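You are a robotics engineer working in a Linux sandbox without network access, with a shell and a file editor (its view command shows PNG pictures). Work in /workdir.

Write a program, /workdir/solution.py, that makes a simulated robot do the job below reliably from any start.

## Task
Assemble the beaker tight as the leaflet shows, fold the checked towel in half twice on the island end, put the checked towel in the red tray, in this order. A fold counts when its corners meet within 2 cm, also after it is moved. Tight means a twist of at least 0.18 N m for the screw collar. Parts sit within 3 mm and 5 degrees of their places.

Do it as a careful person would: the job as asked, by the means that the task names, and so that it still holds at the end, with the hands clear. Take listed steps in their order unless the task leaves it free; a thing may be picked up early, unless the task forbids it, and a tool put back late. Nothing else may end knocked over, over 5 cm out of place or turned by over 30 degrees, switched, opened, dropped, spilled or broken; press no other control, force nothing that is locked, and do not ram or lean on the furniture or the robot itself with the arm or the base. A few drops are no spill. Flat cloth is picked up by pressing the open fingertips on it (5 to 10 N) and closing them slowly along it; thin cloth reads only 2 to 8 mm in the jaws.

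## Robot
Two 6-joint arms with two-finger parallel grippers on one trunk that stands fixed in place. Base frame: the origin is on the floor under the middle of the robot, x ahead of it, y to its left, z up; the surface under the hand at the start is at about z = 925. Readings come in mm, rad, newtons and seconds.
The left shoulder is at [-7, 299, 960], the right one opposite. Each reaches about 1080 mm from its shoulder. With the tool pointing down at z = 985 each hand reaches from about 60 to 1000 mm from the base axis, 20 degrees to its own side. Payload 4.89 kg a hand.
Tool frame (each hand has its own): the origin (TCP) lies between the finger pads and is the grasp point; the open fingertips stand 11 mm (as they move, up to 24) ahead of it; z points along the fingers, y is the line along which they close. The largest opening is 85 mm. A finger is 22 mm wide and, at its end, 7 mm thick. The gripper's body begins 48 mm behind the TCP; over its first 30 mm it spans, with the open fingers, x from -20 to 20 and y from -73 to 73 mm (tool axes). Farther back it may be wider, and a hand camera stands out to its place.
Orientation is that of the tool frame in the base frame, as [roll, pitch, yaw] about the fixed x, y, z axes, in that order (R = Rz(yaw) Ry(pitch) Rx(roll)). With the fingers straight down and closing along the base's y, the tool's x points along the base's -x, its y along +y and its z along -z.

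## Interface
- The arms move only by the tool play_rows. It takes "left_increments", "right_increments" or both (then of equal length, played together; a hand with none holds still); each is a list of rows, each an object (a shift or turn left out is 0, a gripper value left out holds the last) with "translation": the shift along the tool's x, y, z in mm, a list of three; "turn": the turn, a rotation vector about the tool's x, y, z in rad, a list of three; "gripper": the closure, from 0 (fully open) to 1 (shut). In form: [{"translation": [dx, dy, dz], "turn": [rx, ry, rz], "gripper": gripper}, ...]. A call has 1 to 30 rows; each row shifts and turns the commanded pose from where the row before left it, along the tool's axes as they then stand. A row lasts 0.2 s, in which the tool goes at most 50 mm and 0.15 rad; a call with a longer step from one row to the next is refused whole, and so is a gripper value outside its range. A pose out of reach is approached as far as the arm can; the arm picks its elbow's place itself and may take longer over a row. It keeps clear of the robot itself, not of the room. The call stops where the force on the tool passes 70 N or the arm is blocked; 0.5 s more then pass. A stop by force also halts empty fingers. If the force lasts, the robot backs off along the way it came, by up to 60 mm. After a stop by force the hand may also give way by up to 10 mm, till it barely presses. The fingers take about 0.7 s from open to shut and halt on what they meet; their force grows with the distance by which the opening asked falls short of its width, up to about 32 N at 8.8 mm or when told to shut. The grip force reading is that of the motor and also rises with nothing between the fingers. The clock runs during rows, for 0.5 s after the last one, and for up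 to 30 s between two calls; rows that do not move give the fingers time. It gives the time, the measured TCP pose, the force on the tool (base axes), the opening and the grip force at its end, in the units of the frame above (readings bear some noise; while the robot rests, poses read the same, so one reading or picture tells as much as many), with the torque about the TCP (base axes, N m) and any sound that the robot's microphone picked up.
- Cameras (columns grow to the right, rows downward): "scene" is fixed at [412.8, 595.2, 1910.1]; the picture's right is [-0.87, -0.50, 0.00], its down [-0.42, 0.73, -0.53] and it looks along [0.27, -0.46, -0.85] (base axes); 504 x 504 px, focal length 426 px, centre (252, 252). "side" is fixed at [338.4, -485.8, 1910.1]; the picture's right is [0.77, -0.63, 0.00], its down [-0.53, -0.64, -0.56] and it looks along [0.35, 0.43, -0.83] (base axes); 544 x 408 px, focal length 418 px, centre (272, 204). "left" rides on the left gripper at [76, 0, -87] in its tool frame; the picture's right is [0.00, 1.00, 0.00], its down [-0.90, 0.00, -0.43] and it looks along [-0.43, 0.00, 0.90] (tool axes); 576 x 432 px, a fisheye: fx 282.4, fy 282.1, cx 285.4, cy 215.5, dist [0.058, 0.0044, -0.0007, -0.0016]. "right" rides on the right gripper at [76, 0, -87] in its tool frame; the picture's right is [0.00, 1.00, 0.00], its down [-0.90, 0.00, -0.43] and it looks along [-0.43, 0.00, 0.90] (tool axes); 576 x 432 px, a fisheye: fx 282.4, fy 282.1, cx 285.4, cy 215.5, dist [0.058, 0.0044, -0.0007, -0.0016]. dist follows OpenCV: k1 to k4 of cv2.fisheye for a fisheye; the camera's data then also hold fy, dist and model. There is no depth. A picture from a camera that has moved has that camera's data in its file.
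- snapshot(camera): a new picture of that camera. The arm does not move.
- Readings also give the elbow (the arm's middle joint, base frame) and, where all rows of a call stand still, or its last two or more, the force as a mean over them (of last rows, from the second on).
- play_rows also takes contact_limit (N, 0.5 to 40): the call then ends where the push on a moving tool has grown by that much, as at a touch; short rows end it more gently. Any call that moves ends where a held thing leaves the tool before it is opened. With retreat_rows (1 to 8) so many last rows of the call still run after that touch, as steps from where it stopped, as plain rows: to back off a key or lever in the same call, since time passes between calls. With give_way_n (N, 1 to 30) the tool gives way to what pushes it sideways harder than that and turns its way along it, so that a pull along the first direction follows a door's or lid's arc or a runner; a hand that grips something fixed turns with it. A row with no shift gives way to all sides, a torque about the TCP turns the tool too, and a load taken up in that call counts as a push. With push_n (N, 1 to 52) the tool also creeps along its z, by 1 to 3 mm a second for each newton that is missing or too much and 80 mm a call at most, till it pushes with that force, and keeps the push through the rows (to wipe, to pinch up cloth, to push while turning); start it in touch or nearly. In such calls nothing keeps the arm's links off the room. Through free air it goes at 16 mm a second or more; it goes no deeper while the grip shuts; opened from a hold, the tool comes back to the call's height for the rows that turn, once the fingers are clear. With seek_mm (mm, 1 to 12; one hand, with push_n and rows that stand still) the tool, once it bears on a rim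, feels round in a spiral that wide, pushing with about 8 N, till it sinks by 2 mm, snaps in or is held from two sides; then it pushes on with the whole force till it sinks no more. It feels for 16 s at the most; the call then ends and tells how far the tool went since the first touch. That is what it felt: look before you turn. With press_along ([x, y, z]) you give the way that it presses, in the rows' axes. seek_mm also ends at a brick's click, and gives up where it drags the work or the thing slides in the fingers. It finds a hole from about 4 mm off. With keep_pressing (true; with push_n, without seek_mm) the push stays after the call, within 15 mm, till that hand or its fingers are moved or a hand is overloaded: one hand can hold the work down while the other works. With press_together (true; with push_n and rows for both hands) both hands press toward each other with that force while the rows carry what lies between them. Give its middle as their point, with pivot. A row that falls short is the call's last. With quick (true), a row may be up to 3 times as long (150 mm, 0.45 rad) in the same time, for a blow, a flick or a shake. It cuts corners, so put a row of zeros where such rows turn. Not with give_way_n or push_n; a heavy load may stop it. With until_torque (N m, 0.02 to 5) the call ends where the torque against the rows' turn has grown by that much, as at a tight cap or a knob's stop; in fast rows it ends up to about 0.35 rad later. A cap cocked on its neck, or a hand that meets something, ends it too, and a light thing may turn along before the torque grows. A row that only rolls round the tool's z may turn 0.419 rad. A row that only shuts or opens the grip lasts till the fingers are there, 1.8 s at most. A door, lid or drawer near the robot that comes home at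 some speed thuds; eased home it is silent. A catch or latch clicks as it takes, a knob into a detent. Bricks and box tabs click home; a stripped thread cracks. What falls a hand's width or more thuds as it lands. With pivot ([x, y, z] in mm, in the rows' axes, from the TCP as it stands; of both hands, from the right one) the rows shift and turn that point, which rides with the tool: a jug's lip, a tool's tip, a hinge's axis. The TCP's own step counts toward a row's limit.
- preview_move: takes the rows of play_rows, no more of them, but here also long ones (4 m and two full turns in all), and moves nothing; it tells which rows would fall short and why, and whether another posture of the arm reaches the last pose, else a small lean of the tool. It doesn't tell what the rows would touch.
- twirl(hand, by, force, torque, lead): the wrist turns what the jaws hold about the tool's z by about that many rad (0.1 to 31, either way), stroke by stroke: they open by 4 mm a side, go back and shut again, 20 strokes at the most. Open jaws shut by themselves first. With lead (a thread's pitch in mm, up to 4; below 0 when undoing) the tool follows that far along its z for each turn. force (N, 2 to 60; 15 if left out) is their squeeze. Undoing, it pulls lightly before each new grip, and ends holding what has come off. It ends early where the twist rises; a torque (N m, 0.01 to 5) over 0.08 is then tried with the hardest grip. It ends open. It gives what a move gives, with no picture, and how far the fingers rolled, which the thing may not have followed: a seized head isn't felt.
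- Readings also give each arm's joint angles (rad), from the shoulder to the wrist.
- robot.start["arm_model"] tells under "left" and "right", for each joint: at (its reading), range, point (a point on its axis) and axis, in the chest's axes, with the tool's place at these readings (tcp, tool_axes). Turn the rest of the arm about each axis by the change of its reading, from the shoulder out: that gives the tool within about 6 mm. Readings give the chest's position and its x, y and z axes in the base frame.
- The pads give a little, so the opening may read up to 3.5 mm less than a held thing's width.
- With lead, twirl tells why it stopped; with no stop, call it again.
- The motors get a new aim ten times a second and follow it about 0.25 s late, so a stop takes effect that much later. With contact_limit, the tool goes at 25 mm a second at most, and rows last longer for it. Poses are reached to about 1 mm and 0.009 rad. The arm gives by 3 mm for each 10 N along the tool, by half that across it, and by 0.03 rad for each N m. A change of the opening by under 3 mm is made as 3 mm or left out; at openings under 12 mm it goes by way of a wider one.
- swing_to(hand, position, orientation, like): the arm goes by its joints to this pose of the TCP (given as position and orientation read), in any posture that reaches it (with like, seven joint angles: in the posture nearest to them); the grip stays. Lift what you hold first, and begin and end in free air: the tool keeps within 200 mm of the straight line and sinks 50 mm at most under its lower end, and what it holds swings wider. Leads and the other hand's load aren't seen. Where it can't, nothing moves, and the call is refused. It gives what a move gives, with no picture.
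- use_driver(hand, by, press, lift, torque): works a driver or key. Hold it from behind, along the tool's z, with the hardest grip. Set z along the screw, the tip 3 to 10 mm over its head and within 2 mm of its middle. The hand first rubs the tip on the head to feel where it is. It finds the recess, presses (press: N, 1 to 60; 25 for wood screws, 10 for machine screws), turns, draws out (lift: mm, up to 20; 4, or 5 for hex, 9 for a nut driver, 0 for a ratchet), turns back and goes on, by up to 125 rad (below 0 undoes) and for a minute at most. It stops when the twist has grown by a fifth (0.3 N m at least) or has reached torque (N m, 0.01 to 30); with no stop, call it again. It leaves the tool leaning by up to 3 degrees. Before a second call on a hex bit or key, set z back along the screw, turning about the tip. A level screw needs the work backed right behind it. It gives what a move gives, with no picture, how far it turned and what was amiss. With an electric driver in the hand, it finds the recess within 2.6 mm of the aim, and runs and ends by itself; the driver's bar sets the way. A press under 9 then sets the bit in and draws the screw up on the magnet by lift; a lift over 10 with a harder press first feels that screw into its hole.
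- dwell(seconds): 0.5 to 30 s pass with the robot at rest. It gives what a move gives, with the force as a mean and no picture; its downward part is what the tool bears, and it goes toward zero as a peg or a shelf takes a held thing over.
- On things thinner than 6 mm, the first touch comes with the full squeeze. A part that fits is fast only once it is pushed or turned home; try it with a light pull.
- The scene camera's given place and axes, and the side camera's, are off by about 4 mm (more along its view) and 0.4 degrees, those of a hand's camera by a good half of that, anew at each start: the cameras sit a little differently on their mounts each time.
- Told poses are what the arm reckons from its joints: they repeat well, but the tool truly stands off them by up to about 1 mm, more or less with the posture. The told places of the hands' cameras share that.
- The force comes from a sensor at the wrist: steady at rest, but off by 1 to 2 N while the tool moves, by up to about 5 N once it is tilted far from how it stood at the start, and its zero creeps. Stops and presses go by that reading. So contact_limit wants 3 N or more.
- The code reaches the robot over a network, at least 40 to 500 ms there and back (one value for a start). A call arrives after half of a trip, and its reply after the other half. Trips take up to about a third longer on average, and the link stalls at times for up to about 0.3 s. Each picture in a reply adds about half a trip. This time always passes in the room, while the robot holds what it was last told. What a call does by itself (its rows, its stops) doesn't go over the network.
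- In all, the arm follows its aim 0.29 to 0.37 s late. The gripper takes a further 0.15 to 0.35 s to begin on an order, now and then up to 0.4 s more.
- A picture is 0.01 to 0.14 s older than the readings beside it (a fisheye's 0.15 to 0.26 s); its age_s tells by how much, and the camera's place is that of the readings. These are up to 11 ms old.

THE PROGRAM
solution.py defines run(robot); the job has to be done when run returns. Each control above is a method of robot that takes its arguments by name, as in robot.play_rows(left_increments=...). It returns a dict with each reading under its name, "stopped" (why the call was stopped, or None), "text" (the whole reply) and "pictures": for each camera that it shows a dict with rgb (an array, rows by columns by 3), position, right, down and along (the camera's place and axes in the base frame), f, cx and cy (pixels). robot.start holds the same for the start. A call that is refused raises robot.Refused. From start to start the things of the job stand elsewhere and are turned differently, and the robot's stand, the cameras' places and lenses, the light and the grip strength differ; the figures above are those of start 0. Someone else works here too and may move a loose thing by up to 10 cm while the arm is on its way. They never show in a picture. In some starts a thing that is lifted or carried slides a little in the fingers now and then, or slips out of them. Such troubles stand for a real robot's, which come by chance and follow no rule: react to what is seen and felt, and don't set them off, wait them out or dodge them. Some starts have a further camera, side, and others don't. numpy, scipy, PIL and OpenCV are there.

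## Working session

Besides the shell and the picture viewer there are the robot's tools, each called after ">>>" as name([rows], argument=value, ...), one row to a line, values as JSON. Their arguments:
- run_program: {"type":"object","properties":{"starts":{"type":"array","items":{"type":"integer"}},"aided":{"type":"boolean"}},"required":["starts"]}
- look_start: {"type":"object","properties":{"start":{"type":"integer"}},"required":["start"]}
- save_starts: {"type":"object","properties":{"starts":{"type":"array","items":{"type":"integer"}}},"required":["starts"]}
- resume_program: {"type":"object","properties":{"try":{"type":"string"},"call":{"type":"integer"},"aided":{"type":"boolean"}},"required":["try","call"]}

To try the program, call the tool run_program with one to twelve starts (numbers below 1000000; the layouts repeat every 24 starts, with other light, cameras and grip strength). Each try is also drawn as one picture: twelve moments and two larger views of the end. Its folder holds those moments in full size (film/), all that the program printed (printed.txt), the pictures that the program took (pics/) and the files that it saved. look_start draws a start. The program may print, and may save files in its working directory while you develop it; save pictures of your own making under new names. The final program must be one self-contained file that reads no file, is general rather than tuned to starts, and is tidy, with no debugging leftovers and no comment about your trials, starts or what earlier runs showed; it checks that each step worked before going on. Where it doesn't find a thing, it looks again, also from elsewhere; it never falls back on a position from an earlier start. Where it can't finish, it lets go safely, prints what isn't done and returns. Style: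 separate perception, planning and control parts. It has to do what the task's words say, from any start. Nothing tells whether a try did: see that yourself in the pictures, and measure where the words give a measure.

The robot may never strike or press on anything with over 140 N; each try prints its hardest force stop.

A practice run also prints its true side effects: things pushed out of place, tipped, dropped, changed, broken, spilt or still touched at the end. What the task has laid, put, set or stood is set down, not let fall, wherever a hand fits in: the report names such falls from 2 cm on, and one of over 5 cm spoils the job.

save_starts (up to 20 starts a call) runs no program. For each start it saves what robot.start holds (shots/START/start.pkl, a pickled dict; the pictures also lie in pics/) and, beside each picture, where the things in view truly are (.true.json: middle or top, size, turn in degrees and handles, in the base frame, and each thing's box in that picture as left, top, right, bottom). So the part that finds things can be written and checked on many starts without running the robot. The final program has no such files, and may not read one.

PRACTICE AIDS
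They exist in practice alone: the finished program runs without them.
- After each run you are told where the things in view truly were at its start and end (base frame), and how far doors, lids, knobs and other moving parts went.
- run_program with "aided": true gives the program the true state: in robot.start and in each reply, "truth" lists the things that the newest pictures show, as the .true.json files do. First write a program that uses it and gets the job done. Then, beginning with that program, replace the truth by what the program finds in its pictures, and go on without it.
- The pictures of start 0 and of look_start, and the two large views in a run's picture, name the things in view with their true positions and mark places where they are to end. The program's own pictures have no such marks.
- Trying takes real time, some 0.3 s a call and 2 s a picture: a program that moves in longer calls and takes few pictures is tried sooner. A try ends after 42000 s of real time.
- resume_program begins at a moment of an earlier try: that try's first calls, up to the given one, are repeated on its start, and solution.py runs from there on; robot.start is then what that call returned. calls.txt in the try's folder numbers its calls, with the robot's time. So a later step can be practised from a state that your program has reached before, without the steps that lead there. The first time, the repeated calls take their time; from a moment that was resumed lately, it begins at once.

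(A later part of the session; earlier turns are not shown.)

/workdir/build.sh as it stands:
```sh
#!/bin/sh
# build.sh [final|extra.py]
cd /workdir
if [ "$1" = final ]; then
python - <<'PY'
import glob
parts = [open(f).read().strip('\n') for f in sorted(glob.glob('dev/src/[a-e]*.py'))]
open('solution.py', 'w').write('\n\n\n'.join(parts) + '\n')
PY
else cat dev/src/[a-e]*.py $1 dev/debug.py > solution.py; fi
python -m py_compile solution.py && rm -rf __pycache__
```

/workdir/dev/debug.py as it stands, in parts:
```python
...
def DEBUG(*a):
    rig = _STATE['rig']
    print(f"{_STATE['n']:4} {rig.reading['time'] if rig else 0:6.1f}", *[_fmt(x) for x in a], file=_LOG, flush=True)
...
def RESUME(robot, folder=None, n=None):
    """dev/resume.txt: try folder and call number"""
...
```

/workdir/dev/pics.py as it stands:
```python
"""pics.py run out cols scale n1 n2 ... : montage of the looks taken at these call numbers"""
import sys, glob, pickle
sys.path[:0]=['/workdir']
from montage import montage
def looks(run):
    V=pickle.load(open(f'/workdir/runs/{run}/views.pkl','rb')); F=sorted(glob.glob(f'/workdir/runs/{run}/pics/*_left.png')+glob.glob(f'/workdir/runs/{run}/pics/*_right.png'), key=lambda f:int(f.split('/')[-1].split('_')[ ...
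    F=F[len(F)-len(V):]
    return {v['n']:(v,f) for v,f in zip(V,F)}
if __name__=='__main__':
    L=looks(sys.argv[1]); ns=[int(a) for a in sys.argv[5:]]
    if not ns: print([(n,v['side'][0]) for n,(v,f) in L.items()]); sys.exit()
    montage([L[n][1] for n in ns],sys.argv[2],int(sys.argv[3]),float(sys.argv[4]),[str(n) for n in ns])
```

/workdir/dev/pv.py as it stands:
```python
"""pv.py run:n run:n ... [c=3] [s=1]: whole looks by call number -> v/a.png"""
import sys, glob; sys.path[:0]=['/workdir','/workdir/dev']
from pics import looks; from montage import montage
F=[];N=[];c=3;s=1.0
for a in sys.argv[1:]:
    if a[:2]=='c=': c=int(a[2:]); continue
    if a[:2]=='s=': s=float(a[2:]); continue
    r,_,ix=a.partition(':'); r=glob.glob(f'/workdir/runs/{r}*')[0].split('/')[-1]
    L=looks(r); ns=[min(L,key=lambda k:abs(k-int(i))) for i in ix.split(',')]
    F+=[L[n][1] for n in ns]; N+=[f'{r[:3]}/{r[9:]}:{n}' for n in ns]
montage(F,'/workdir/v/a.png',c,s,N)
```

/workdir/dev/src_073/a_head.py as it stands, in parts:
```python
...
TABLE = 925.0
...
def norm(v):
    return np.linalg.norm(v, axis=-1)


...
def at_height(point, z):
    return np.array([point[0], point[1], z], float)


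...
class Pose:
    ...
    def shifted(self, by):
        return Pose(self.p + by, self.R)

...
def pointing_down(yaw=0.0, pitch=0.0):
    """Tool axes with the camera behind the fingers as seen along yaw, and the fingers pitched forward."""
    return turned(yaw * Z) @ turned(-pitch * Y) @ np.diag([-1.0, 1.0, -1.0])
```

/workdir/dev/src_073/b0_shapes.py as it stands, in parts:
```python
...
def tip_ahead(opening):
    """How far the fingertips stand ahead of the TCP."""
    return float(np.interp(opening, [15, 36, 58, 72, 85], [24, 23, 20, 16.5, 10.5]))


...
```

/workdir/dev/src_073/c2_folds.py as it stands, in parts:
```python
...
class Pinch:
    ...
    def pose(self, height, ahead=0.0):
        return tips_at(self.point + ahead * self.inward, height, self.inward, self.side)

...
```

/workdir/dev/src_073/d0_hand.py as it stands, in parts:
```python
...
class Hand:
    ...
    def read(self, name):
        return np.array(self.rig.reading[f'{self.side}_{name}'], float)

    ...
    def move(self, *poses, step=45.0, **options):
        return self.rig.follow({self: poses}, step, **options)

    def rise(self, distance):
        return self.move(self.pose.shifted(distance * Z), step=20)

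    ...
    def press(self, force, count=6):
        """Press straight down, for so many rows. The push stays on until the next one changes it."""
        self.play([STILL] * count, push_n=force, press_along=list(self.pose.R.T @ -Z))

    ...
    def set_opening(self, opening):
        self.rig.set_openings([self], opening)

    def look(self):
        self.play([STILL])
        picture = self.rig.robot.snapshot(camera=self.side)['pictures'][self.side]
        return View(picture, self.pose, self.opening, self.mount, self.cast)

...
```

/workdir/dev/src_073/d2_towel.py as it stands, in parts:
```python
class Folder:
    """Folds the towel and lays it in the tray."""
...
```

```bash
cd /workdir && cat dev/src/c2_folds.py
```

```text
def tips_at(point, height, inward, side, lean=0.0):
    """The tool pose with the shut fingertips at a height over a point, closing along inward.

    The camera is on the left (side 1) or the right (side -1) as seen along inward; a lean lowers the outer finger.
    """
    left = np.cross(Z, inward)
    R = turned(-lean * left) @ np.c_[side * left, np.cross(-Z, side * left), -Z]
    return Pose(at_height(point, TABLE + height) - tip_ahead(0) * R[:, 2], R)


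@dataclass
class Pinch:
    """Where a hand takes the towel: by an edge, so far along it from a corner, with the outer finger just outside."""
    corner: np.ndarray
    inward: np.ndarray
    along: np.ndarray
    inset: float
    side: int
    opening: float
    layers: int

    def __post_init__(self):
        self.thickness = 0.5 + 0.6 * self.layers

    @property
    def taken(self):
        """How much cloth lies between the fingers."""
        return self.opening - 4

    @property
    def point(self):
        return self.corner + self.inset * self.along + self.taken * self.inward

    def pose(self, height, ahead=0.0):
        return tips_at(self.point + ahead * self.inward, height, self.inward, self.side)

    def astride(self, height, opening=None):
        """The pose with the inner fingertip over the point, and the outer one lower by the cloth's thickness."""
        opening = opening or self.opening
        R = tips_at(self.point, 0, self.inward, self.side, self.thickness / max(opening, 30)).R
        inner = R @ [0, np.sign(R[:, 1] @ self.inward) * opening / 2, tip_ahead(self.opening)]
        return Pose(at_height(self.point, TABLE + height) - inner, R)


def rising(length):
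    """The first half of a fold's arc as (way, height) pairs, for so long a run of cloth from the fingers."""
    return length * np.array([(0.04, 0.19), (0.22, 0.36), (0.5, 0.444)])


def landing(length, height):
    """The second half of the arc, the way counted from its end."""
    return [(-0.225 * length, 0.265 * length), (-15, height + 18), (0, height)]


STACK_DIAGONAL = norm(TOWEL_SIZE) / 2
OVERHANG = 40.0


def edge_place(centre, edge):
    """Where the folded towel's middle is to lie, so that a corner stands out over the island's edge."""
    return np.array([edge + STACK_DIAGONAL / 2 - OVERHANG, np.clip(centre[1], -60, 5), TABLE])


def sliding(start, goal, turn):
    """Tool poses that take the folded towel from one place to another; it is turned before it nears the edge."""
    between = goal + min(max(start[0] - goal[0], 0), 60) * X
    poses = []
    for a, b, yaws in ((start, between, (-turn / 2, turn / 2)), (between, goal, (turn / 2, turn / 2))):
        count = int(max(norm(b - a) / 9, abs(yaws[1] - yaws[0]) / 0.08)) + 2
        poses += [Pose(at_height(place, TABLE + tip_ahead(WIDEST)), pointing_down(yaw))
                  for place, yaw in zip(np.linspace(a, b, count), np.linspace(*yaws, count))]
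    return poses


def by_faces(tip, yaw, pitch, opening=0.0):
    """The tool pose with the lower fingertip at a place, and the fingers pitched forward, one over the other."""
    R = pointing_down(yaw, pitch) @ turned(-np.pi / 2 * Z)
    return Pose(tip - R @ [0, -np.sign(R[:, 1] @ heading(yaw)) * opening / 2, tip_ahead(opening)], R)


class Transfer:
    """The way of the folded towel into the tray. It hangs by its four corners, and is laid down along its diagonal."""

    LIFTING = [(0, 0.13, 0.96), (0.3, 0.62, 0.7), (0.7, 1.0, 0.35), (0.85, 1.3, 0.35)]
    LAYING = [(1, 1.3, 0.35), (1, 1.07, 0.35), (0.845, 0.94, 0.35),
              (0.44, 0.64, 0.47), (0.1, 0.29, 0.47), (0, 0.055, 0.47)]

    def __init__(self, hold, corner):
        self.hold, self.inset = hold, norm((hold - corner)[:2])
        self.length = STACK_DIAGONAL - self.inset

    def poses(self, stages, foot, yaw, arm):
        """Tool poses for stages of a way, a height (both as shares of the hanging length) and a least pitch."""
        poses = []
        for way, height, pitch in stages:
            tip = at_height(foot, TABLE) + self.length * (way * heading(yaw) + height * Z)
            options = [by_faces(tip, yaw, more) for more in np.arange(pitch, 1.3, 0.1)]
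            poses.append(next((pose for pose in options if arm.solve(pose, 0.08) is not None), None))
        if None in poses:
            raise Trouble('a place for the towel is out of reach')
        return poses

    def lifting(self, arm):
        return self.poses(self.LIFTING, self.hold, 0.0, arm)

    def laying(self, tray, arm):
        along = long_axis(tray)
        yaw = np.arctan2(along[1], along[0]) - np.arctan2(*TOWEL_SIZE)
        foot = tray.centre - (STACK_DIAGONAL / 2 - self.inset) * heading(yaw) + 5 * along
        return self.poses(self.LAYING, foot, yaw + 0.06, arm)
```

```bash
cd /workdir && python dev/pv.py 080_start62:369,383,396,399,402,432 s=0.8; grep -h "carry [0-9.]* \[4[0-9.]* *-*[0-9.]* *2[0-9][0-9]" runs/080_start6[23]/log.txt | head -3
```

```text
 380  706.1   carry 5.20 [457.6   4.3 287.9]
 460  976.5   carry 4.50 [457.5   7.2 286.7]
```

View /workdir/v/a.png

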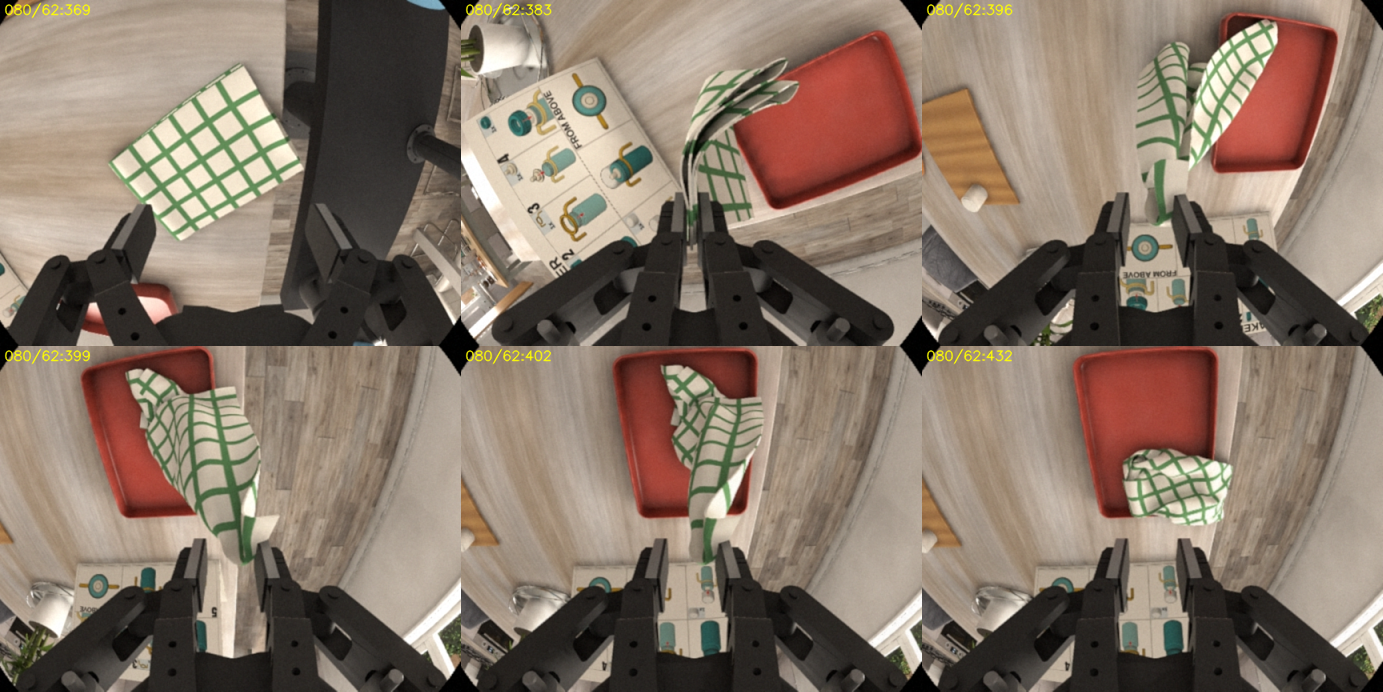

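```bash
cd /workdir && sed -n 384,396p runs/080_start62/calls.txt | tr '\n' ';'; cat > solution.py <<'E'
def run(robot):
    print(robot.start.get('left_position'), robot.start.get('left_grip_width'), robot.start.get('left_ft_force'))
    robot.snapshot(camera='left')
    robot.snapshot(camera='scene')
E
```

```text
384 719.5 s play_rows;385 722.4 s play_rows;386 723.7 s play_rows;387 726.2 s play_rows;388 727.5 s play_rows;389 729.1 s play_rows;390 733.4 s play_rows;391 735.5 s play_rows;392 737.8 s play_rows;393 740.0 s play_rows;394 743.5 s play_rows;395 744.4 s play_rows;396 744.5 s snapshot;
```

>>> resume_program(try="080_start62", call=390)

```text
start 62: the program ran to its end; ended at 734 s after 2 calls; force stops 0; side effects: none; picture: runs/081_start62/film.png
truly, at the start (base frame, mm): beaker cup middle [561.0, -316.0, 990.0], turned -51.0 degrees; handle ring middle [828.0, -230.0, 959.0], turned -75.0 degrees; spout middle [690.0, -292.0, 957.0], turned -50.0 degrees; screw collar middle [571.0, -426.0, 948.0], turned -73.0 degrees; spout cover middle [683.0, -409.0, 959.0], turned 60.0 degrees; checked towel middle [700.0, 13.0, 926.0], its own corners [[551.0, 217.0, 926.0], [550.0, -194.0, 926.0], [850.0, -194.0, 926.0], [848.0, 217.0, 926.0]], 100% lying open; island end top [640.0, -113.0, 925.0], turned -90.0 degrees; tray top [581.0, 348.0, 929.0], turned -87.0 degrees
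truly, at the end (base frame, mm): beaker cup middle [433.0, -462.0, 978.0], turned -48.0 degrees; handle ring middle [433.0, -463.0, 993.0], turned -177.0 degrees; spout middle [433.0, -462.0, 1044.0], turned -50.0 degrees; screw collar middle [433.0, -462.0, 1030.0], turned 107.0 degrees; spout cover middle [433.0, -462.0, 1056.0], turned 60.0 degrees; checked towel middle [571.0, 355.0, 932.0], its own corners [[468.0, 417.0, 931.0], [470.0, 417.0, 933.0], [474.0, 415.0, 943.0], [469.0, 418.0, 930.0]], 26% lying open; island end top [640.0, -113.0, 925.0], turned -90.0 degrees; tray top [581.0, 348.0, 929.0], turned -87.0 degrees; red tray middle [581.0, 348.0, 942.0], turned -87.0 degrees; orange t-shirt middle [661.0, -589.0, 955.0], its own corners (two of the hem, then the upper outer ends) [[629.0, -600.0, 934.0], [655.0, -607.0, 926.0], [719.0, -675.0, 926.0], [634.0, -489.0, 927.0]], the middle of its top edge [705.0, -572.0, 927.0], 21% lying open; drying board middle [702.0, -330.0, 957.0], turned -86.0 degrees
[504.5, 395.0, 1004.9] 28.1 [0.8, 0.1, 0.7]
```

```bash
cd /workdir && cat dev/debug_towel.py | head -40; cat > dev/x7.py <<'E'


def run(robot):
    folder, n, code = open('/workdir/dev/queue.txt').read().split('\n', 2)
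    rig, scene = RESUME(robot, folder, n)
    f, hand = Folder(rig, scene), rig.left
    def tell(tag):
        hand.look(); t = _T.get('checked towel'); c = np.array(t['corners'] if 'corners' in t else 0)
        gap = max(norm(c[a] - c[b]) for a, b in ((0, 1), (2, 3), (0, 3), (1, 2)))
        DEBUG(tag, hand.pose(tip_ahead(hand.opening) * Z), 'Fz', hand.read('ft_force')[2], c[3].round(), (c[:3] - c[3]).round().astype(int).tolist(), 'gap', gap)
        return c
    exec(code, globals() | locals())
E
cat > dev/queue.txt <<'E'
080_start62
390
tell('before')
hand.move(hand.pose.shifted(-40*Z), step=8); tell('down')
hand.press(7,8); tell('pressed')
for k in range(5): hand.rise(12); tell('up')
E
./build.sh dev/x7.py
```

```text
def _towel():
    t = _T.get('checked towel')
    if not t: return ''
    C = np.array(t['own_corners']); d = lambda a, b: round(float(norm(C[a] - C[b])))
    return f"true {C[3].round().astype(int).tolist()} {(C[:3] - C[3]).round().astype(int).tolist()} d03 {d(0,3)} d12 {d(1,2)} max {max(d(a, b) for a in range(4) for b in range(4))} top {t['top_z']}"
_wrap(Folder, 'survey', lambda s, r, *a, **k: (DEBUG('survey folds', r.folds, r, r.corners[0, 2] - TABLE), DEBUG('   ', _towel()), CHECK('towel')))
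_wrap(Folder, 'pinch', lambda s, r, p, *a, **k: DEBUG('pinch', *[x for h in p for x in (h, h.opening, h.pose(24 * Z) - TABLE * Z)]))
_wrap(Folder, 'carry', lambda s, r, p, *a, **k: DEBUG('  carry', *[x for h in p for x in (h.opening, h.pose(24 * Z) - TABLE * Z)]))
for _n in ('fold_away', 'fold_across', 'lay_in_tray'): _wrap(Folder, _n, lambda *a, **k: None)
_wrap(Folder, 'locate_edge', lambda s, r: DEBUG('edge', s.edge))
_wrap(Folder, 'slide', lambda s, r, p: DEBUG('  slide', p[0].p, p[-1].p))
_wrap(Folder, 'bring_to_edge', lambda s, r, t: DEBUG('at edge', s.edge, r, _towel()))
_wrap(Folder, 'take_by_faces', lambda s, r, c: DEBUG('faces', s.rig.left.opening, s.rig.left.read('ft_force')))
_find_towel = find_towel
def find_towel(views, *a, **k):
    r = _find_towel(views, *a, **k)
    if len(views) == 1: DEBUG('  towel', r and r.folds, r)
    return r
_find_corner = find_corner
def find_corner(views, corner, *a):
    r = _find_corner(views, corner, *a)
    t = _T.get('checked towel'); near = ''
    if t and r is not None:
        C = np.array(t['own_corners']); near = (r - C[np.argmin(norm(C - r) + 3 * C[:, 2])])
    DEBUG('  corner', corner[:2], '->', None if r is None else r[:2], 'err', near); return r
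_find_tray = find_tray
def find_tray(*a):
    r = _find_tray(*a); t = _T.get('red tray')
    DEBUG('  tray', r and r.size, 'err', r and t and (r.centre - t['centre'])[:2]); return r
```

>>> resume_program(try="080_start62", call=390, aided=true)

```text
start 62: the program ran to its end; ended at 753 s after 23 calls; force stops 0; side effects: none; picture: runs/082_start62/film.png
truly, at the start (base frame, mm): beaker cup middle [561.0, -316.0, 990.0], turned -51.0 degrees; handle ring middle [828.0, -230.0, 959.0], turned -75.0 degrees; spout middle [690.0, -292.0, 957.0], turned -50.0 degrees; screw collar middle [571.0, -426.0, 948.0], turned -73.0 degrees; spout cover middle [683.0, -409.0, 959.0], turned 60.0 degrees; checked towel middle [700.0, 13.0, 926.0], its own corners [[551.0, 217.0, 926.0], [550.0, -194.0, 926.0], [850.0, -194.0, 926.0], [848.0, 217.0, 926.0]], 100% lying open; island end top [640.0, -113.0, 925.0], turned -90.0 degrees; tray top [581.0, 348.0, 929.0], turned -87.0 degrees
truly, at the end (base frame, mm): beaker cup middle [433.0, -462.0, 978.0], turned -48.0 degrees; handle ring middle [433.0, -463.0, 993.0], turned -177.0 degrees; spout middle [433.0, -462.0, 1044.0], turned -50.0 degrees; screw collar middle [433.0, -462.0, 1030.0], turned 107.0 degrees; spout cover middle [433.0, -462.0, 1056.0], turned 60.0 degrees; checked towel middle [571.0, 355.0, 932.0], its own corners [[469.0, 417.0, 931.0], [470.0, 417.0, 933.0], [474.0, 415.0, 941.0], [469.0, 418.0, 930.0]], 26% lying open; island end top [640.0, -113.0, 925.0], turned -90.0 degrees; tray top [581.0, 348.0, 929.0], turned -87.0 degrees; red tray middle [581.0, 348.0, 942.0], turned -87.0 degrees; orange t-shirt middle [661.0, -589.0, 955.0], its own corners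 (two of the hem, then the upper outer ends) [[629.0, -600.0, 934.0], [655.0, -607.0, 926.0], [719.0, -675.0, 926.0], [634.0, -489.0, 927.0]], the middle of its top edge [705.0, -572.0, 927.0], 21% lying open; drying board middle [702.0, -330.0, 957.0], turned -86.0 degrees
```

```bash
cd /workdir && cat runs/082_start62/log.txt | tail -12 | cut -c1-200; sed -i "s/np.array(t\['corners'\] if 'corners' in t else 0)/np.array(t['own_corners'])/" dev/x7.py
```

```text
 392  734.3 before [504.6 395.1 981.6] Fz 1.00 [673. 432. 933.] ((-204, -14, -3), (-198, -160, -3), (8, -148, 3)) gap 206.44
 395  737.5 down [504.6 395.2 941.5] Fz 1.30 [673. 432. 933.] ((-204, -14, -3), (-198, -160, -3), (8, -148, 3)) gap 206.44
 398  741.0 pressed [504.4 395.3 934. ] Fz 6.20 [673. 432. 933.] ((-204, -14, -3), (-198, -160, -3), (8, -148, 3)) gap 206.44
 401  743.4 up [504.2 395.2 943.4] Fz -0.30 [673. 432. 933.] ((-204, -14, -3), (-198, -160, -3), (8, -148, 3)) gap 206.44
 404  745.6 up [504.1 395.2 955.6] Fz -0.10 [673. 432. 933.] ((-204, -14, -3), (-198, -160, -3), (8, -148, 3)) gap 206.44
 407  747.8 up [504.  395.2 967.6] Fz 0.10 [673. 432. 933.] ((-204, -14, -3), (-198, -160, -3), (8, -148, 3)) gap 206.44
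 410  750.1 up [504.1 395.2 979.7] Fz 0.10 [673. 432. 933.] ((-204, -14, -3), (-198, -160, -3), (8, -148, 3)) gap 206.44
 413  752.3 up [504.1 395.2 991.5] Fz 0.10 [673. 432. 933.] ((-204, -14, -3), (-198, -160, -3), (8, -148, 3)) gap 206.44
 413  752.3 end; real s 32.82
```

```bash
cd /workdir && cat > dev/queue.txt <<'E'
080_start62
390
rng=np.random.default_rng(0)
def state():
    robot.snapshot(camera='left'); t=_T['checked towel']; return np.array(t['own_corners']), t['top_z']
C,top=state(); c0=C[3].copy(); stats=[]
for i in range(70):
    d=np.array([rng.uniform(14,42), -rng.uniform(10,30), 0])
    tool=Pose(at_height(c0+d, TABLE+16+tip_ahead(28)), pointing_down())
    hand.move(tool.shifted(30*Z), tool, step=8)
    hand.press(7,8); hand.rise(45)
    C,top=state(); stats.append((int(d[0]),int(d[1]),int(top)))
    if top>958:
        DEBUG('SNAG',i,d,top,str(C.round().tolist())); hand.look(); break
DEBUG(C.round().tolist()); print(stats,file=_LOG)
E
./build.sh dev/x7.py
```

```text
(no output)
```

>>> resume_program(try="080_start62", call=390, aided=true)

```text
start 62: the program ran to its end; ended at 778 s after 31 calls; force stops 1, the hardest at 70 N; side effects: du towel is still touched; picture: runs/083_start62/film.png
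truly, at the start (base frame, mm): beaker cup middle [561.0, -316.0, 990.0], turned -51.0 degrees; handle ring middle [828.0, -230.0, 959.0], turned -75.0 degrees; spout middle [690.0, -292.0, 957.0], turned -50.0 degrees; screw collar middle [571.0, -426.0, 948.0], turned -73.0 degrees; spout cover middle [683.0, -409.0, 959.0], turned 60.0 degrees; checked towel middle [700.0, 13.0, 926.0], its own corners [[551.0, 217.0, 926.0], [550.0, -194.0, 926.0], [850.0, -194.0, 926.0], [848.0, 217.0, 926.0]], 100% lying open; island end top [640.0, -113.0, 925.0], turned -90.0 degrees; tray top [581.0, 348.0, 929.0], turned -87.0 degrees
truly, at the end (base frame, mm): beaker cup middle [433.0, -462.0, 978.0], turned -48.0 degrees; handle ring middle [433.0, -463.0, 993.0], turned -177.0 degrees; spout middle [433.0, -462.0, 1044.0], turned -50.0 degrees; screw collar middle [433.0, -462.0, 1030.0], turned 107.0 degrees; spout cover middle [433.0, -462.0, 1056.0], turned 60.0 degrees; checked towel middle [571.0, 356.0, 937.0], its own corners [[468.0, 418.0, 931.0], [471.0, 419.0, 933.0], [475.0, 412.0, 989.0], [469.0, 419.0, 930.0]], 26% lying open; island end top [640.0, -113.0, 925.0], turned -90.0 degrees; tray top [581.0, 348.0, 929.0], turned -87.0 degrees; red tray middle [581.0, 348.0, 942.0], turned -87.0 degrees; orange t-shirt middle [661.0, -589.0, 955.0], its own corners (two of the hem, then the upper outer ends) [[629.0, -600.0, 934.0], [655.0, -607.0, 926.0], [719.0, -675.0, 926.0], [634.0, -489.0, 927.0]], the middle of its top edge [705.0, -572.0, 927.0], 21% lying open; drying board middle [702.0, -330.0, 957.0], turned -86.0 degrees
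```

```bash
cd /workdir && tail -6 runs/083_start62/log.txt | cut -c1-1400
```

```text
 414  769.3   !! stopped in row 2 (left hand): the force on the tool passed its limit at 70 N (the readings
 419  776.9 SNAG 6 [ 38.  -10.7   0. ] 989.00 [[468.0, 418.0, 931.0], [471.0, 419.0, 933.0], [475.0, 412.0, 989.0], [469.0, 419.0, 930.0]]
 421  778.0 ((468.00, 418.00, 931.00), (471.00, 419.00, 933.00), (475.00, 412.00, 989.00), (469.00, 419.00, 930.00))
[(31, -15, 945), (15, -10, 945), (36, -28, 945), (30, -24, 945), (29, -28, 945), (36, -10, 946), (38, -10, 989)]
 421  778.0 end; real s 111.41
```

```bash
cd /workdir && cat > dev/queue.txt <<'E'
080_start62
390
rng=np.random.default_rng(0)
def state():
    robot.snapshot(camera='left'); t=_T['checked towel']; return np.array(t['own_corners']), t['top_z']
C,top=state(); c0=C[3].copy(); stats=[(int(C[2,2]),int(top))]
hand.set_opening(0)
for i in range(60):
    d=np.array([30,-30,0.])+(i>0)*np.r_[rng.uniform(-8,8,2),0]
    tool=Pose(at_height(c0+d, TABLE+16+tip_ahead(0)), pointing_down())
    hand.move(tool.shifted(30*Z), tool, step=8)
    hand.press(7,8); hand.rise(45)
    C,top=state(); stats.append((int(d[0]),int(d[1]),int(C[2,2]),int(top)))
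    if top>958:
        DEBUG('SNAG',i,d,top,str(C.round().tolist())); hand.look(); break
DEBUG(C.round().tolist()); print(stats[:12],len(stats),file=_LOG)
E
./build.sh dev/x7.py
```

```text
(no output)
```

>>> resume_program(try="080_start62", call=390, aided=true)

```text
start 62: the program ran to its end; ended at 797 s after 44 calls; force stops 0; side effects: du towel is still touched; picture: runs/084_start62/film.png
truly, at the start (base frame, mm): beaker cup middle [561.0, -316.0, 990.0], turned -51.0 degrees; handle ring middle [828.0, -230.0, 959.0], turned -75.0 degrees; spout middle [690.0, -292.0, 957.0], turned -50.0 degrees; screw collar middle [571.0, -426.0, 948.0], turned -73.0 degrees; spout cover middle [683.0, -409.0, 959.0], turned 60.0 degrees; checked towel middle [700.0, 13.0, 926.0], its own corners [[551.0, 217.0, 926.0], [550.0, -194.0, 926.0], [850.0, -194.0, 926.0], [848.0, 217.0, 926.0]], 100% lying open; island end top [640.0, -113.0, 925.0], turned -90.0 degrees; tray top [581.0, 348.0, 929.0], turned -87.0 degrees
truly, at the end (base frame, mm): beaker cup middle [433.0, -462.0, 978.0], turned -48.0 degrees; handle ring middle [433.0, -463.0, 993.0], turned -177.0 degrees; spout middle [433.0, -462.0, 1044.0], turned -50.0 degrees; screw collar middle [433.0, -462.0, 1030.0], turned 107.0 degrees; spout cover middle [433.0, -462.0, 1056.0], turned 60.0 degrees; checked towel middle [570.0, 355.0, 936.0], its own corners [[468.0, 418.0, 931.0], [469.0, 421.0, 932.0], [473.0, 412.0, 992.0], [469.0, 419.0, 930.0]], 26% lying open; island end top [640.0, -113.0, 925.0], turned -90.0 degrees; tray top [581.0, 348.0, 929.0], turned -87.0 degrees; red tray middle [581.0, 348.0, 942.0], turned -87.0 degrees; orange t-shirt middle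 [661.0, -589.0, 955.0], its own corners (two of the hem, then the upper outer ends) [[629.0, -600.0, 934.0], [655.0, -607.0, 926.0], [719.0, -675.0, 926.0], [634.0, -489.0, 927.0]], the middle of its top edge [705.0, -572.0, 927.0], 21% lying open; drying board middle [702.0, -330.0, 957.0], turned -86.0 degrees
```

```bash
cd /workdir && tail -5 runs/084_start62/log.txt | cut -c1-700; awk '$1>=300 && $1<=352' runs/080_start69/log.txt | cut -c1-200
```

```text
 432  795.2 SNAG 9 [ 26.8 -31.2   0. ] 992.00 [[468.0, 418.0, 931.0], [469.0, 421.0, 932.0], [473.0, 413.0, 992.0], [469.0, 419.0, 930.0]]
 434  796.3 ((468.00, 418.00, 931.00), (469.00, 421.00, 932.00), (473.00, 413.00, 992.00), (469.00, 419.00, 930.00))
[(943, 946), (30, -30, 941, 945), (22, -37, 940, 945), (35, -23, 941, 945), (31, -26, 941, 945), (30, -23, 936, 945), (35, -37, 936, 945), (35, -37, 942, 945), (33, -35, 942, 945), (35, -29, 941, 945), (26, -31, 992, 992)] 11
 434  796.3 end; real s 155.48
 300  534.2   carry 2.70 [ 582.9 -180.9   23.9] 2.70 [582.  199.5  23.6]
 302  541.8   carry 2.70 [ 316.6 -181.3   21.7] 2.70 [316.1 198.   20.7]
 303  546.0   carry 2.70 [ 443.8 -181.1  114.1] 2.70 [442.2 197.7 115.1]
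 307  548.0   corner [ 572.5 -198.6] -> [ 574.  -201.4] err [-2.  -1.4  6. ]
 307  548.0   corner [571.8 216.8] -> [570.7 219.1] err [-3.3  1.1  6. ]
 308  552.6   carry 3.30 [ 532.2 -184.1    7.8] 2.70 [527.9 201.    8.5]
 318  571.9   tray [303.5 211.2] err [-7.6 -4.6]
 318  571.9 survey folds 1 [[425, -198], [574, -200], [570, 218], [423, 215]] size [148.4 415.2] fill 1.00 stray 0 whole True 7.00
 318  571.9     true [570, 217, 926] [[-1, 2, 5], [2, -413, 10], [4, -417, 0]] d03 5 d12 11 max 419 top 936.0
 318  571.9 == CHECK towel
 324  584.0   corner [ 574.2 -200. ] -> [ 576.2 -200. ] err [2.2 0.  6. ]
 330  595.0 pinch left 8.10 [ 505.6 -156.7    2.9]
 331  597.0   carry 6.30 [ 504.7 -162.7   34.3]
 332  599.3   carry 6.30 [ 505.3 -224.3   34.3]
 333  604.7   carry 6.30 [505.4 -37.  164.2]
 335  605.6   corner [574.2 147.3] -> [578.2 141.3] err [-0.8 -0.7  6. ]
 336  611.4   carry 6.30 [508.9  88.6  12.9]
 347  633.2   tray [303.  210.9] err [-6.4 -3.4]
 347  633.2 survey folds 2 [[425, -68], [584, -68], [581, 144], [434, 143]] size [153.1 211.3] fill 0.98 stray 1 whole True 7.00
 347  633.2     true [579, 143, 926] [[0, 1, 4], [-9, -5, 5], [-4, -16, 16]] d03 4 d12 16 max 23 top 942.0
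 347  633.2 == CHECK towel
```

```bash
cd /workdir && cat build.sh && wc -l dev/src/*.py && cat dev/src/d2_towel.py
```

```text
#!/bin/sh
# build.sh [final|extra.py]
cd /workdir
if [ "$1" = final ]; then
python - <<'PY'
import glob
parts = [open(f).read().strip('\n') for f in sorted(glob.glob('dev/src/[a-e]*.py'))]
open('solution.py', 'w').write('\n\n\n'.join(parts) + '\n')
PY
else cat dev/src/[a-e]*.py $1 dev/debug.py > solution.py; fi
python -m py_compile solution.py && rm -rf __pycache__
    86 dev/src/a_head.py
   108 dev/src/b0_shapes.py
   205 dev/src/b1_view.py
   146 dev/src/b2_parts.py
   194 dev/src/b3_flat.py
    59 dev/src/c0_arm.py
   298 dev/src/c1_grips.py
   113 dev/src/c2_folds.py
   146 dev/src/d0_hand.py
   422 dev/src/d1_beaker.py
   285 dev/src/d2_towel.py
    25 dev/src/e_job.py
  2087 total

class Folder:
    """Folds the towel and lays it in the tray."""

    # The least and the most that the fingers read with so many layers properly pinched.
    READINGS = {1: (0.8, 9.5), 2: (3.8, 9.5)}

    def __init__(self, rig, scene):
        self.rig, self.scene = rig, scene
        self.around = np.array([720.0, 50, TABLE])
        self.loose_way = X + Y
        self.edge = None

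    def finish(self):
        """Look at the towel and do the step that it calls for, till it lies folded in the tray."""
        steps, margin = {0: self.fold_away, 1: self.fold_across, 2: self.lay_in_tray}, 11
        for _ in range(10):
            towel, tray = self.survey(), self.scene.tray
            if towel.folds == 2 and tray.outside(towel.corners).max() < -margin:
                return
            try:
                if tray.outside(towel.centre) < 0:
                    self.centre_in_tray(towel)
                    margin = 2
                else:
                    steps[towel.folds](towel)
            except Trouble:
                self.put_back()
        raise Trouble('the towel does not get folded and into the tray')

    def go(self, hand, goal, step=45.0):
        if hand.pose.p[2] < TABLE + 110:
            hand.rise(TABLE + 120 - hand.pose.p[2])
        hand.go(goal, self.scene.obstacles(), step=step, least=TABLE + 120)

    def park(self, hand):
        self.go(hand, Pose(at_height(hand.arm.points[0] + 340 * X, 1230), pointing_down()))

    def stand_clear(self):
        for hand in (self.rig.left, self.rig.right):
            if hand.pose.p[2] < TABLE + 250:
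                self.park(hand)

    def look_at(self, target):
        """Look down on a place with the nearer hand, once the other one is out of its way."""
        hand, other = sorted((self.rig.left, self.rig.right), key=lambda one: norm(one.arm.points[0] - target))
        goal = looking_at(at_height(target, TABLE), 0, 400, hand.mount, hand.arm, 0.2, 0.36)
        if abs(other.pose.p[1] - goal.p[1]) < 300 or (other.pose.p - goal.p)[1] * other.arm.points[0][1] < 0:
            self.park(other)
        self.go(hand, goal)
        return hand.look()

    def survey(self):
        """Look from above, from elsewhere if need be, and give the towel's outline; the tray is noted too."""
        for shift in (0 * X, -120 * X, 100 * X, 200 * Y, -200 * Y):
            middle = np.clip(self.around + shift, [450, -250, 0], [820, 300, TABLE])
            views = [self.look_at(middle + aside * Y) for aside in (-170, 170)]
            self.scene.tray = find_tray(views) or self.scene.tray
            towel = find_towel(views)
            if towel and self.scene.tray and self.scene.tray.outside(towel.centre) < 0:
                towel = find_towel([self.look_at(self.scene.tray.centre)], rises=[11])
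            if towel:
                self.around = towel.centre
                if towel.whole and towel.folds is not None and self.scene.tray:
                    return towel
        raise Trouble('the towel lies crumpled' if towel and towel.whole else 'the towel or the tray is not to be seen')

    def carry(self, ways, step, readings=(0.8, 20)):
        """Take hands with cloth in them through lists of poses; their fingers have to read within these bounds."""
        if not self.rig.follow(ways, step) or not all(readings[0] < hand.opening < readings[1] for hand in ways):
            raise Trouble('the fingers do not hold the towel well')

    def pinch(self, pinches):
        """Press the open fingertips on the towel's edge, and slowly close the outer one toward the inner one."""
        rig = self.rig
        for hand, pinch in pinches.items():
            hand.set_opening(pinch.opening)
            self.go(hand, pinch.astride(100))
        rig.follow({hand: [pinch.astride(35)] for hand, pinch in pinches.items()}, 20)
        for hand, pinch in pinches.items():
            seen = find_corner([hand.look()], pinch.corner, (pinch.inward, pinch.along), (110, 130))
            if seen is None:
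                raise Trouble('the towel is not where it was')
            pinch.corner = seen + (pinch.corner - seen) @ pinch.along * pinch.along
        for height in (24, 20):
            rig.follow({hand: [pinch.astride(height)] for hand, pinch in pinches.items()}, 8)
        unloaded = {hand: hand.tipping(pinch.inward) for hand, pinch in pinches.items()}
        rig.follow({hand: [pinch.astride(6 + pinch.thickness)] for hand, pinch in pinches.items()}, 8)
        rig.play({hand: [STILL] * 8 for hand in pinches}, push_n=10)
        self.balance(pinches, unloaded)
        for _ in range(3):
            if rig.play({hand: self.closing(pinch, hand.opening) for hand, pinch in pinches.items()}, push_n=10):
                break
        rig.set_openings(pinches, 0)

    def balance(self, pinches, unloaded):
        """Lean the hands till both fingertips bear: the inner one on the cloth, the outer one on the island."""
        for _ in range(4):
            excess = {hand: hand.tipping(pinch.inward) - unloaded[hand] + 1 for hand, pinch in pinches.items()}
            if max(map(abs, excess.values())) < 3:
                return
            rows = {}
            for hand, pinch in pinches.items():
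                before = pinch.astride(0)
                pinch.thickness += np.clip(0.08 * excess[hand], -0.7, 0.7)
                rows[hand] = rows_along([before, pinch.astride(0)]) + [STILL] * 4
            self.rig.play(rows, push_n=10)

    @staticmethod
    def closing(pinch, opening):
        openings = np.linspace(max(min(opening, pinch.opening), 12), 12, int((pinch.opening - 12) / 3.3) + 1)
        rows = rows_along([pinch.astride(0, width) for width in np.r_[openings, 5]])
        return [dict(row, gripper=closure(width)) for row, width in zip(rows, np.r_[openings[1:], 0])] + [STILL] * 3

    def let_go(self, strokes):
        """Open the fingers, stroke the end of the cloth out with them, and press it flat."""
        rig = self.rig
        rig.set_openings(strokes, 30)
        rig.follow({hand: [hand.pose.shifted(stroke)] for hand, stroke in strokes.items()}, 8)
        rig.play({hand: [STILL] * 7 for hand in strokes}, push_n=7)
        rig.follow({hand: [hand.pose.shifted(100 * Z)] for hand in strokes}, 15)

    def put_back(self):
        """Lower what the fingers still hold, and open them."""
        for hand in (self.rig.left, self.rig.right):
            if 0.8 < hand.opening < 20:
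                hand.move(hand.pose.shifted((TABLE + 40 - hand.pose.p[2]) * Z), step=10, contact_limit=5)
            hand.set_opening(50)
            hand.rise(60)

    def fold(self, pinches, length, drag):
        """Pinch an edge, draw the towel straight, and lay that edge on the opposite one."""
        self.pinch(pinches)
        first = next(iter(pinches.values()))
        inward, run = first.inward, length - first.taken + 2
        low, spread, down = 10 + 12 * first.layers, 4 * (len(pinches) - 1), 4 + 4 * first.layers
        for pinch in pinches.values():
            pinch.corner = pinch.corner - spread * pinch.along
        for ahead, height in ((-10, low + 6), (-drag, low)):
            try:
                self.carry({hand: [pinch.pose(height, ahead)] for hand, pinch in pinches.items()}, 9,
                           self.READINGS[first.layers])
            except Trouble:
                self.rig.follow({hand: [pinch.pose(down, ahead)] for hand, pinch in pinches.items()}, 8)
                return self.let_go({hand: -pinch.taken * inward for hand, pinch in pinches.items()})
        self.around = self.around + (length / 4 - drag) * inward
        self.carry({hand: [pinch.pose(height, ahead - drag) for ahead, height in rising(run)]
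                    for hand, pinch in pinches.items()}, 12)
        views, ends = [hand.look() for hand in pinches], {}
        for hand, pinch in pinches.items():
            start = pinch.point - drag * inward
            supposed = start + run * inward - pinch.inset * pinch.along
            seen = find_corner(views, supposed, (-inward, pinch.along), (run / 2 - 40, 140))
            end = (supposed if seen is None else seen) + pinch.inset * pinch.along
            ends[hand] = end - (length + 2 - (end - start) @ inward) * inward
        self.carry({hand: [tips_at(ends[hand] + ahead * inward, height, inward, pinch.side)
                           for ahead, height in landing(run, down)] for hand, pinch in pinches.items()}, 9)
        self.let_go({hand: (pinch.taken + 11) * inward - 1.5 * spread * pinch.along for hand, pinch in pinches.items()})

    def fold_away(self, towel):
        """The first fold: the near edge onto the far one, after the towel is drawn out from beside the board."""
        inward, corners = towel.forward, towel.corners
        pinches = {self.rig.right: Pinch(corners[0], inward, towel.leftward, 18, -1, 46, 1),
                   self.rig.left: Pinch(corners[3], inward, -towel.leftward, 18, 1, 46, 1)}
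        beside = (corners[1] - self.scene.board.corners[3]) @ inward
        drag = np.clip(min(beside + 15, corners[[0, 3], 0].min() - 270), 50, 300)
        self.fold(pinches, towel.size[0], drag)

    def fold_across(self, towel):
        """The second fold: the right end onto the left one, after that is drawn clear of the tray."""
        corners = towel.corners
        hand, other = sorted((self.rig.left, self.rig.right),
                             key=lambda one: norm((corners - one.arm.points[0])[:, :2]).max())
        self.park(other)
        pinch = Pinch(corners[1], towel.leftward, -towel.forward, towel.size[0] / 2 - 5, 1, 50, 2)
        self.loose_way = corners[2] - towel.centre - towel.size[1] / 4 * towel.leftward
        self.fold({hand: pinch}, towel.size[1], 70)

    def pat(self, corner, middle):
        """Press the layers at a corner of the folded towel onto each other."""
        hand, place = self.rig.left, corner + 34 * unit(at_height(middle - corner, 0))
        tool = Pose(at_height(place, TABLE + 16 + tip_ahead(28)), pointing_down())
        hand.set_opening(28)
        self.go(hand, tool.shifted(40 * Z))
        hand.move(tool, step=8)
        hand.press(7, 8)
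        hand.rise(100)

    def locate_edge(self):
        """Look at the island's edge from two places; what lies below the top shifts between them."""
        hand, views = self.rig.left, []
        for x, z in ((440, 1200), (540, 1070), (400, 1100), (600, 1180)):
            self.go(hand, Pose(np.array([x, 0.0, z]), pointing_down(np.pi / 2)))
            views.append(hand.look())
            self.edge = len(views) > 1 and find_edge(views[-2:])
            if self.edge:
                return
        raise Trouble('the edge of the island is not to be seen')

    def slide(self, poses):
        """Press the open fingertips on the folded towel, and move it over the top with them."""
        hand = self.rig.left
        hand.set_opening(WIDEST)
        self.go(hand, poses[0].shifted(130 * Z))
        hand.move(poses[0].shifted(45 * Z), step=25)
        hand.move(poses[0].shifted(15 * Z), step=10)
        hand.play([STILL] * 9, push_n=7)
        hand.play(rows_along(poses) + [STILL] * 2, push_n=7)
        hand.rise(130)

    def bring_to_edge(self, towel):
        """Slide the folded towel till its four corners stand out over the island's edge, and give their place."""
        hand, centre, corner = self.rig.left, towel.centre, towel.corner_toward(self.loose_way)
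        hand.set_opening(WIDEST)
        if not self.edge:
            self.locate_edge()
        for _ in range(6):
            turn = rotvec(turn_onto(corner - centre, -X))[2]
            poses = sliding(centre, edge_place(centre, self.edge), turn)
            if abs(turn) > 0.5:
                self.go(hand, poses[0].shifted(130 * Z))
            view = hand.look()
            towel = find_towel([view], rises=[8])
            if not towel or towel.folds != 2:
                break
            centre, corner = towel.centre, towel.corner_toward(self.loose_way)
            edge = find_edge([view])
            self.edge = edge if edge and abs(edge - self.edge) < 8 else self.edge
            self.around, self.loose_way = centre, corner - centre
            turn, goal = rotvec(turn_onto(corner - centre, -X))[2], edge_place(centre, self.edge)
            if abs(turn) < 0.15 and abs(self.edge - corner[0] - OVERHANG) < 6 and abs(goal[1] - centre[1]) < 15:
                return corner
            self.slide(sliding(centre, goal, turn))
            centre, corner, self.loose_way = goal, goal - STACK_DIAGONAL / 2 * X, -X
            self.around = centre
            self.go(hand, Pose(goal + [-30, -40, 170], pointing_down(np.pi / 2)))
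        raise Trouble('the towel does not come to the edge')

    def take_by_faces(self, corner):
        """Raise the lower fingertip under the corners, and close the upper one on them. Gives the place of the hold."""
        hand, pitch = self.rig.left, Transfer.LIFTING[0][2]
        hold = np.array([self.edge - 3, corner[1], TABLE + 2])
        before, under = (by_faces(hold + offset, 0, pitch, WIDEST) for offset in ([-62, 0, -32], [0, 0, -44]))
        hand.set_opening(WIDEST)
        self.go(hand, before.shifted(100 * Z))
        hand.move(before, step=15)
        hand.trim(before)
        if hand.move(under, by_faces(hold, 0, pitch, WIDEST), step=5, contact_limit=10):
            openings = np.r_[np.linspace(WIDEST, 12, 14), 5]
            rows = rows_along([by_faces(hold, 0, pitch, width) for width in openings])
            hand.play([dict(row, gripper=closure(width)) for row, width in zip(rows, openings[1:])] + [STILL] * 3)
            hand.set_opening(0)
            if 3.5 < hand.opening < 10:
                return hold
        hand.set_opening(max(hand.opening, 30))
        hand.move(hand.pose.shifted(-75 * X), step=8)
        raise Trouble('the fingers have missed the corners')

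    def lay_in_tray(self, towel):
        """Take the folded towel by its four corners and lay it lengthwise in the tray."""
        hand, scene = self.rig.left, self.scene
        self.park(self.rig.right)
        self.pat(towel.corner_toward(self.loose_way), towel.centre)
        corner = self.bring_to_edge(towel)
        transfer = Transfer(self.take_by_faces(corner), corner)
        lifting = transfer.lifting(hand.arm)
        self.carry({hand: lifting[:1]}, 8)
        self.carry({hand: lifting[1:]}, 14)
        for _ in range(3):
            poses, known = transfer.laying(scene.tray, hand.arm), scene.tray
            hand.travel(poses[0], poses[0].p[2], 18)
            scene.tray = find_tray([hand.look()], -long_axis(known)) or known
            if norm(scene.tray.centre - known.centre) < 12:
                break
        self.around, self.loose_way = scene.tray.centre, at_height(poses[-1].p - poses[0].p, 0)
        self.carry({hand: poses[1:]}, 10)
        hand.set_opening(16)
        hand.move(backed_off(hand.pose, 45), step=6)
        self.pat(poses[-1](tip_ahead(0) * Z) + transfer.inset * unit(self.loose_way), scene.tray.centre)

    def centre_in_tray(self, towel):
        tray = self.scene.tray
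        turn = rotvec(turn_onto(long_axis(towel), long_axis(tray)))[2]
        self.slide(sliding(towel.centre, at_height(tray.centre, towel.centre[2]), turn))
```

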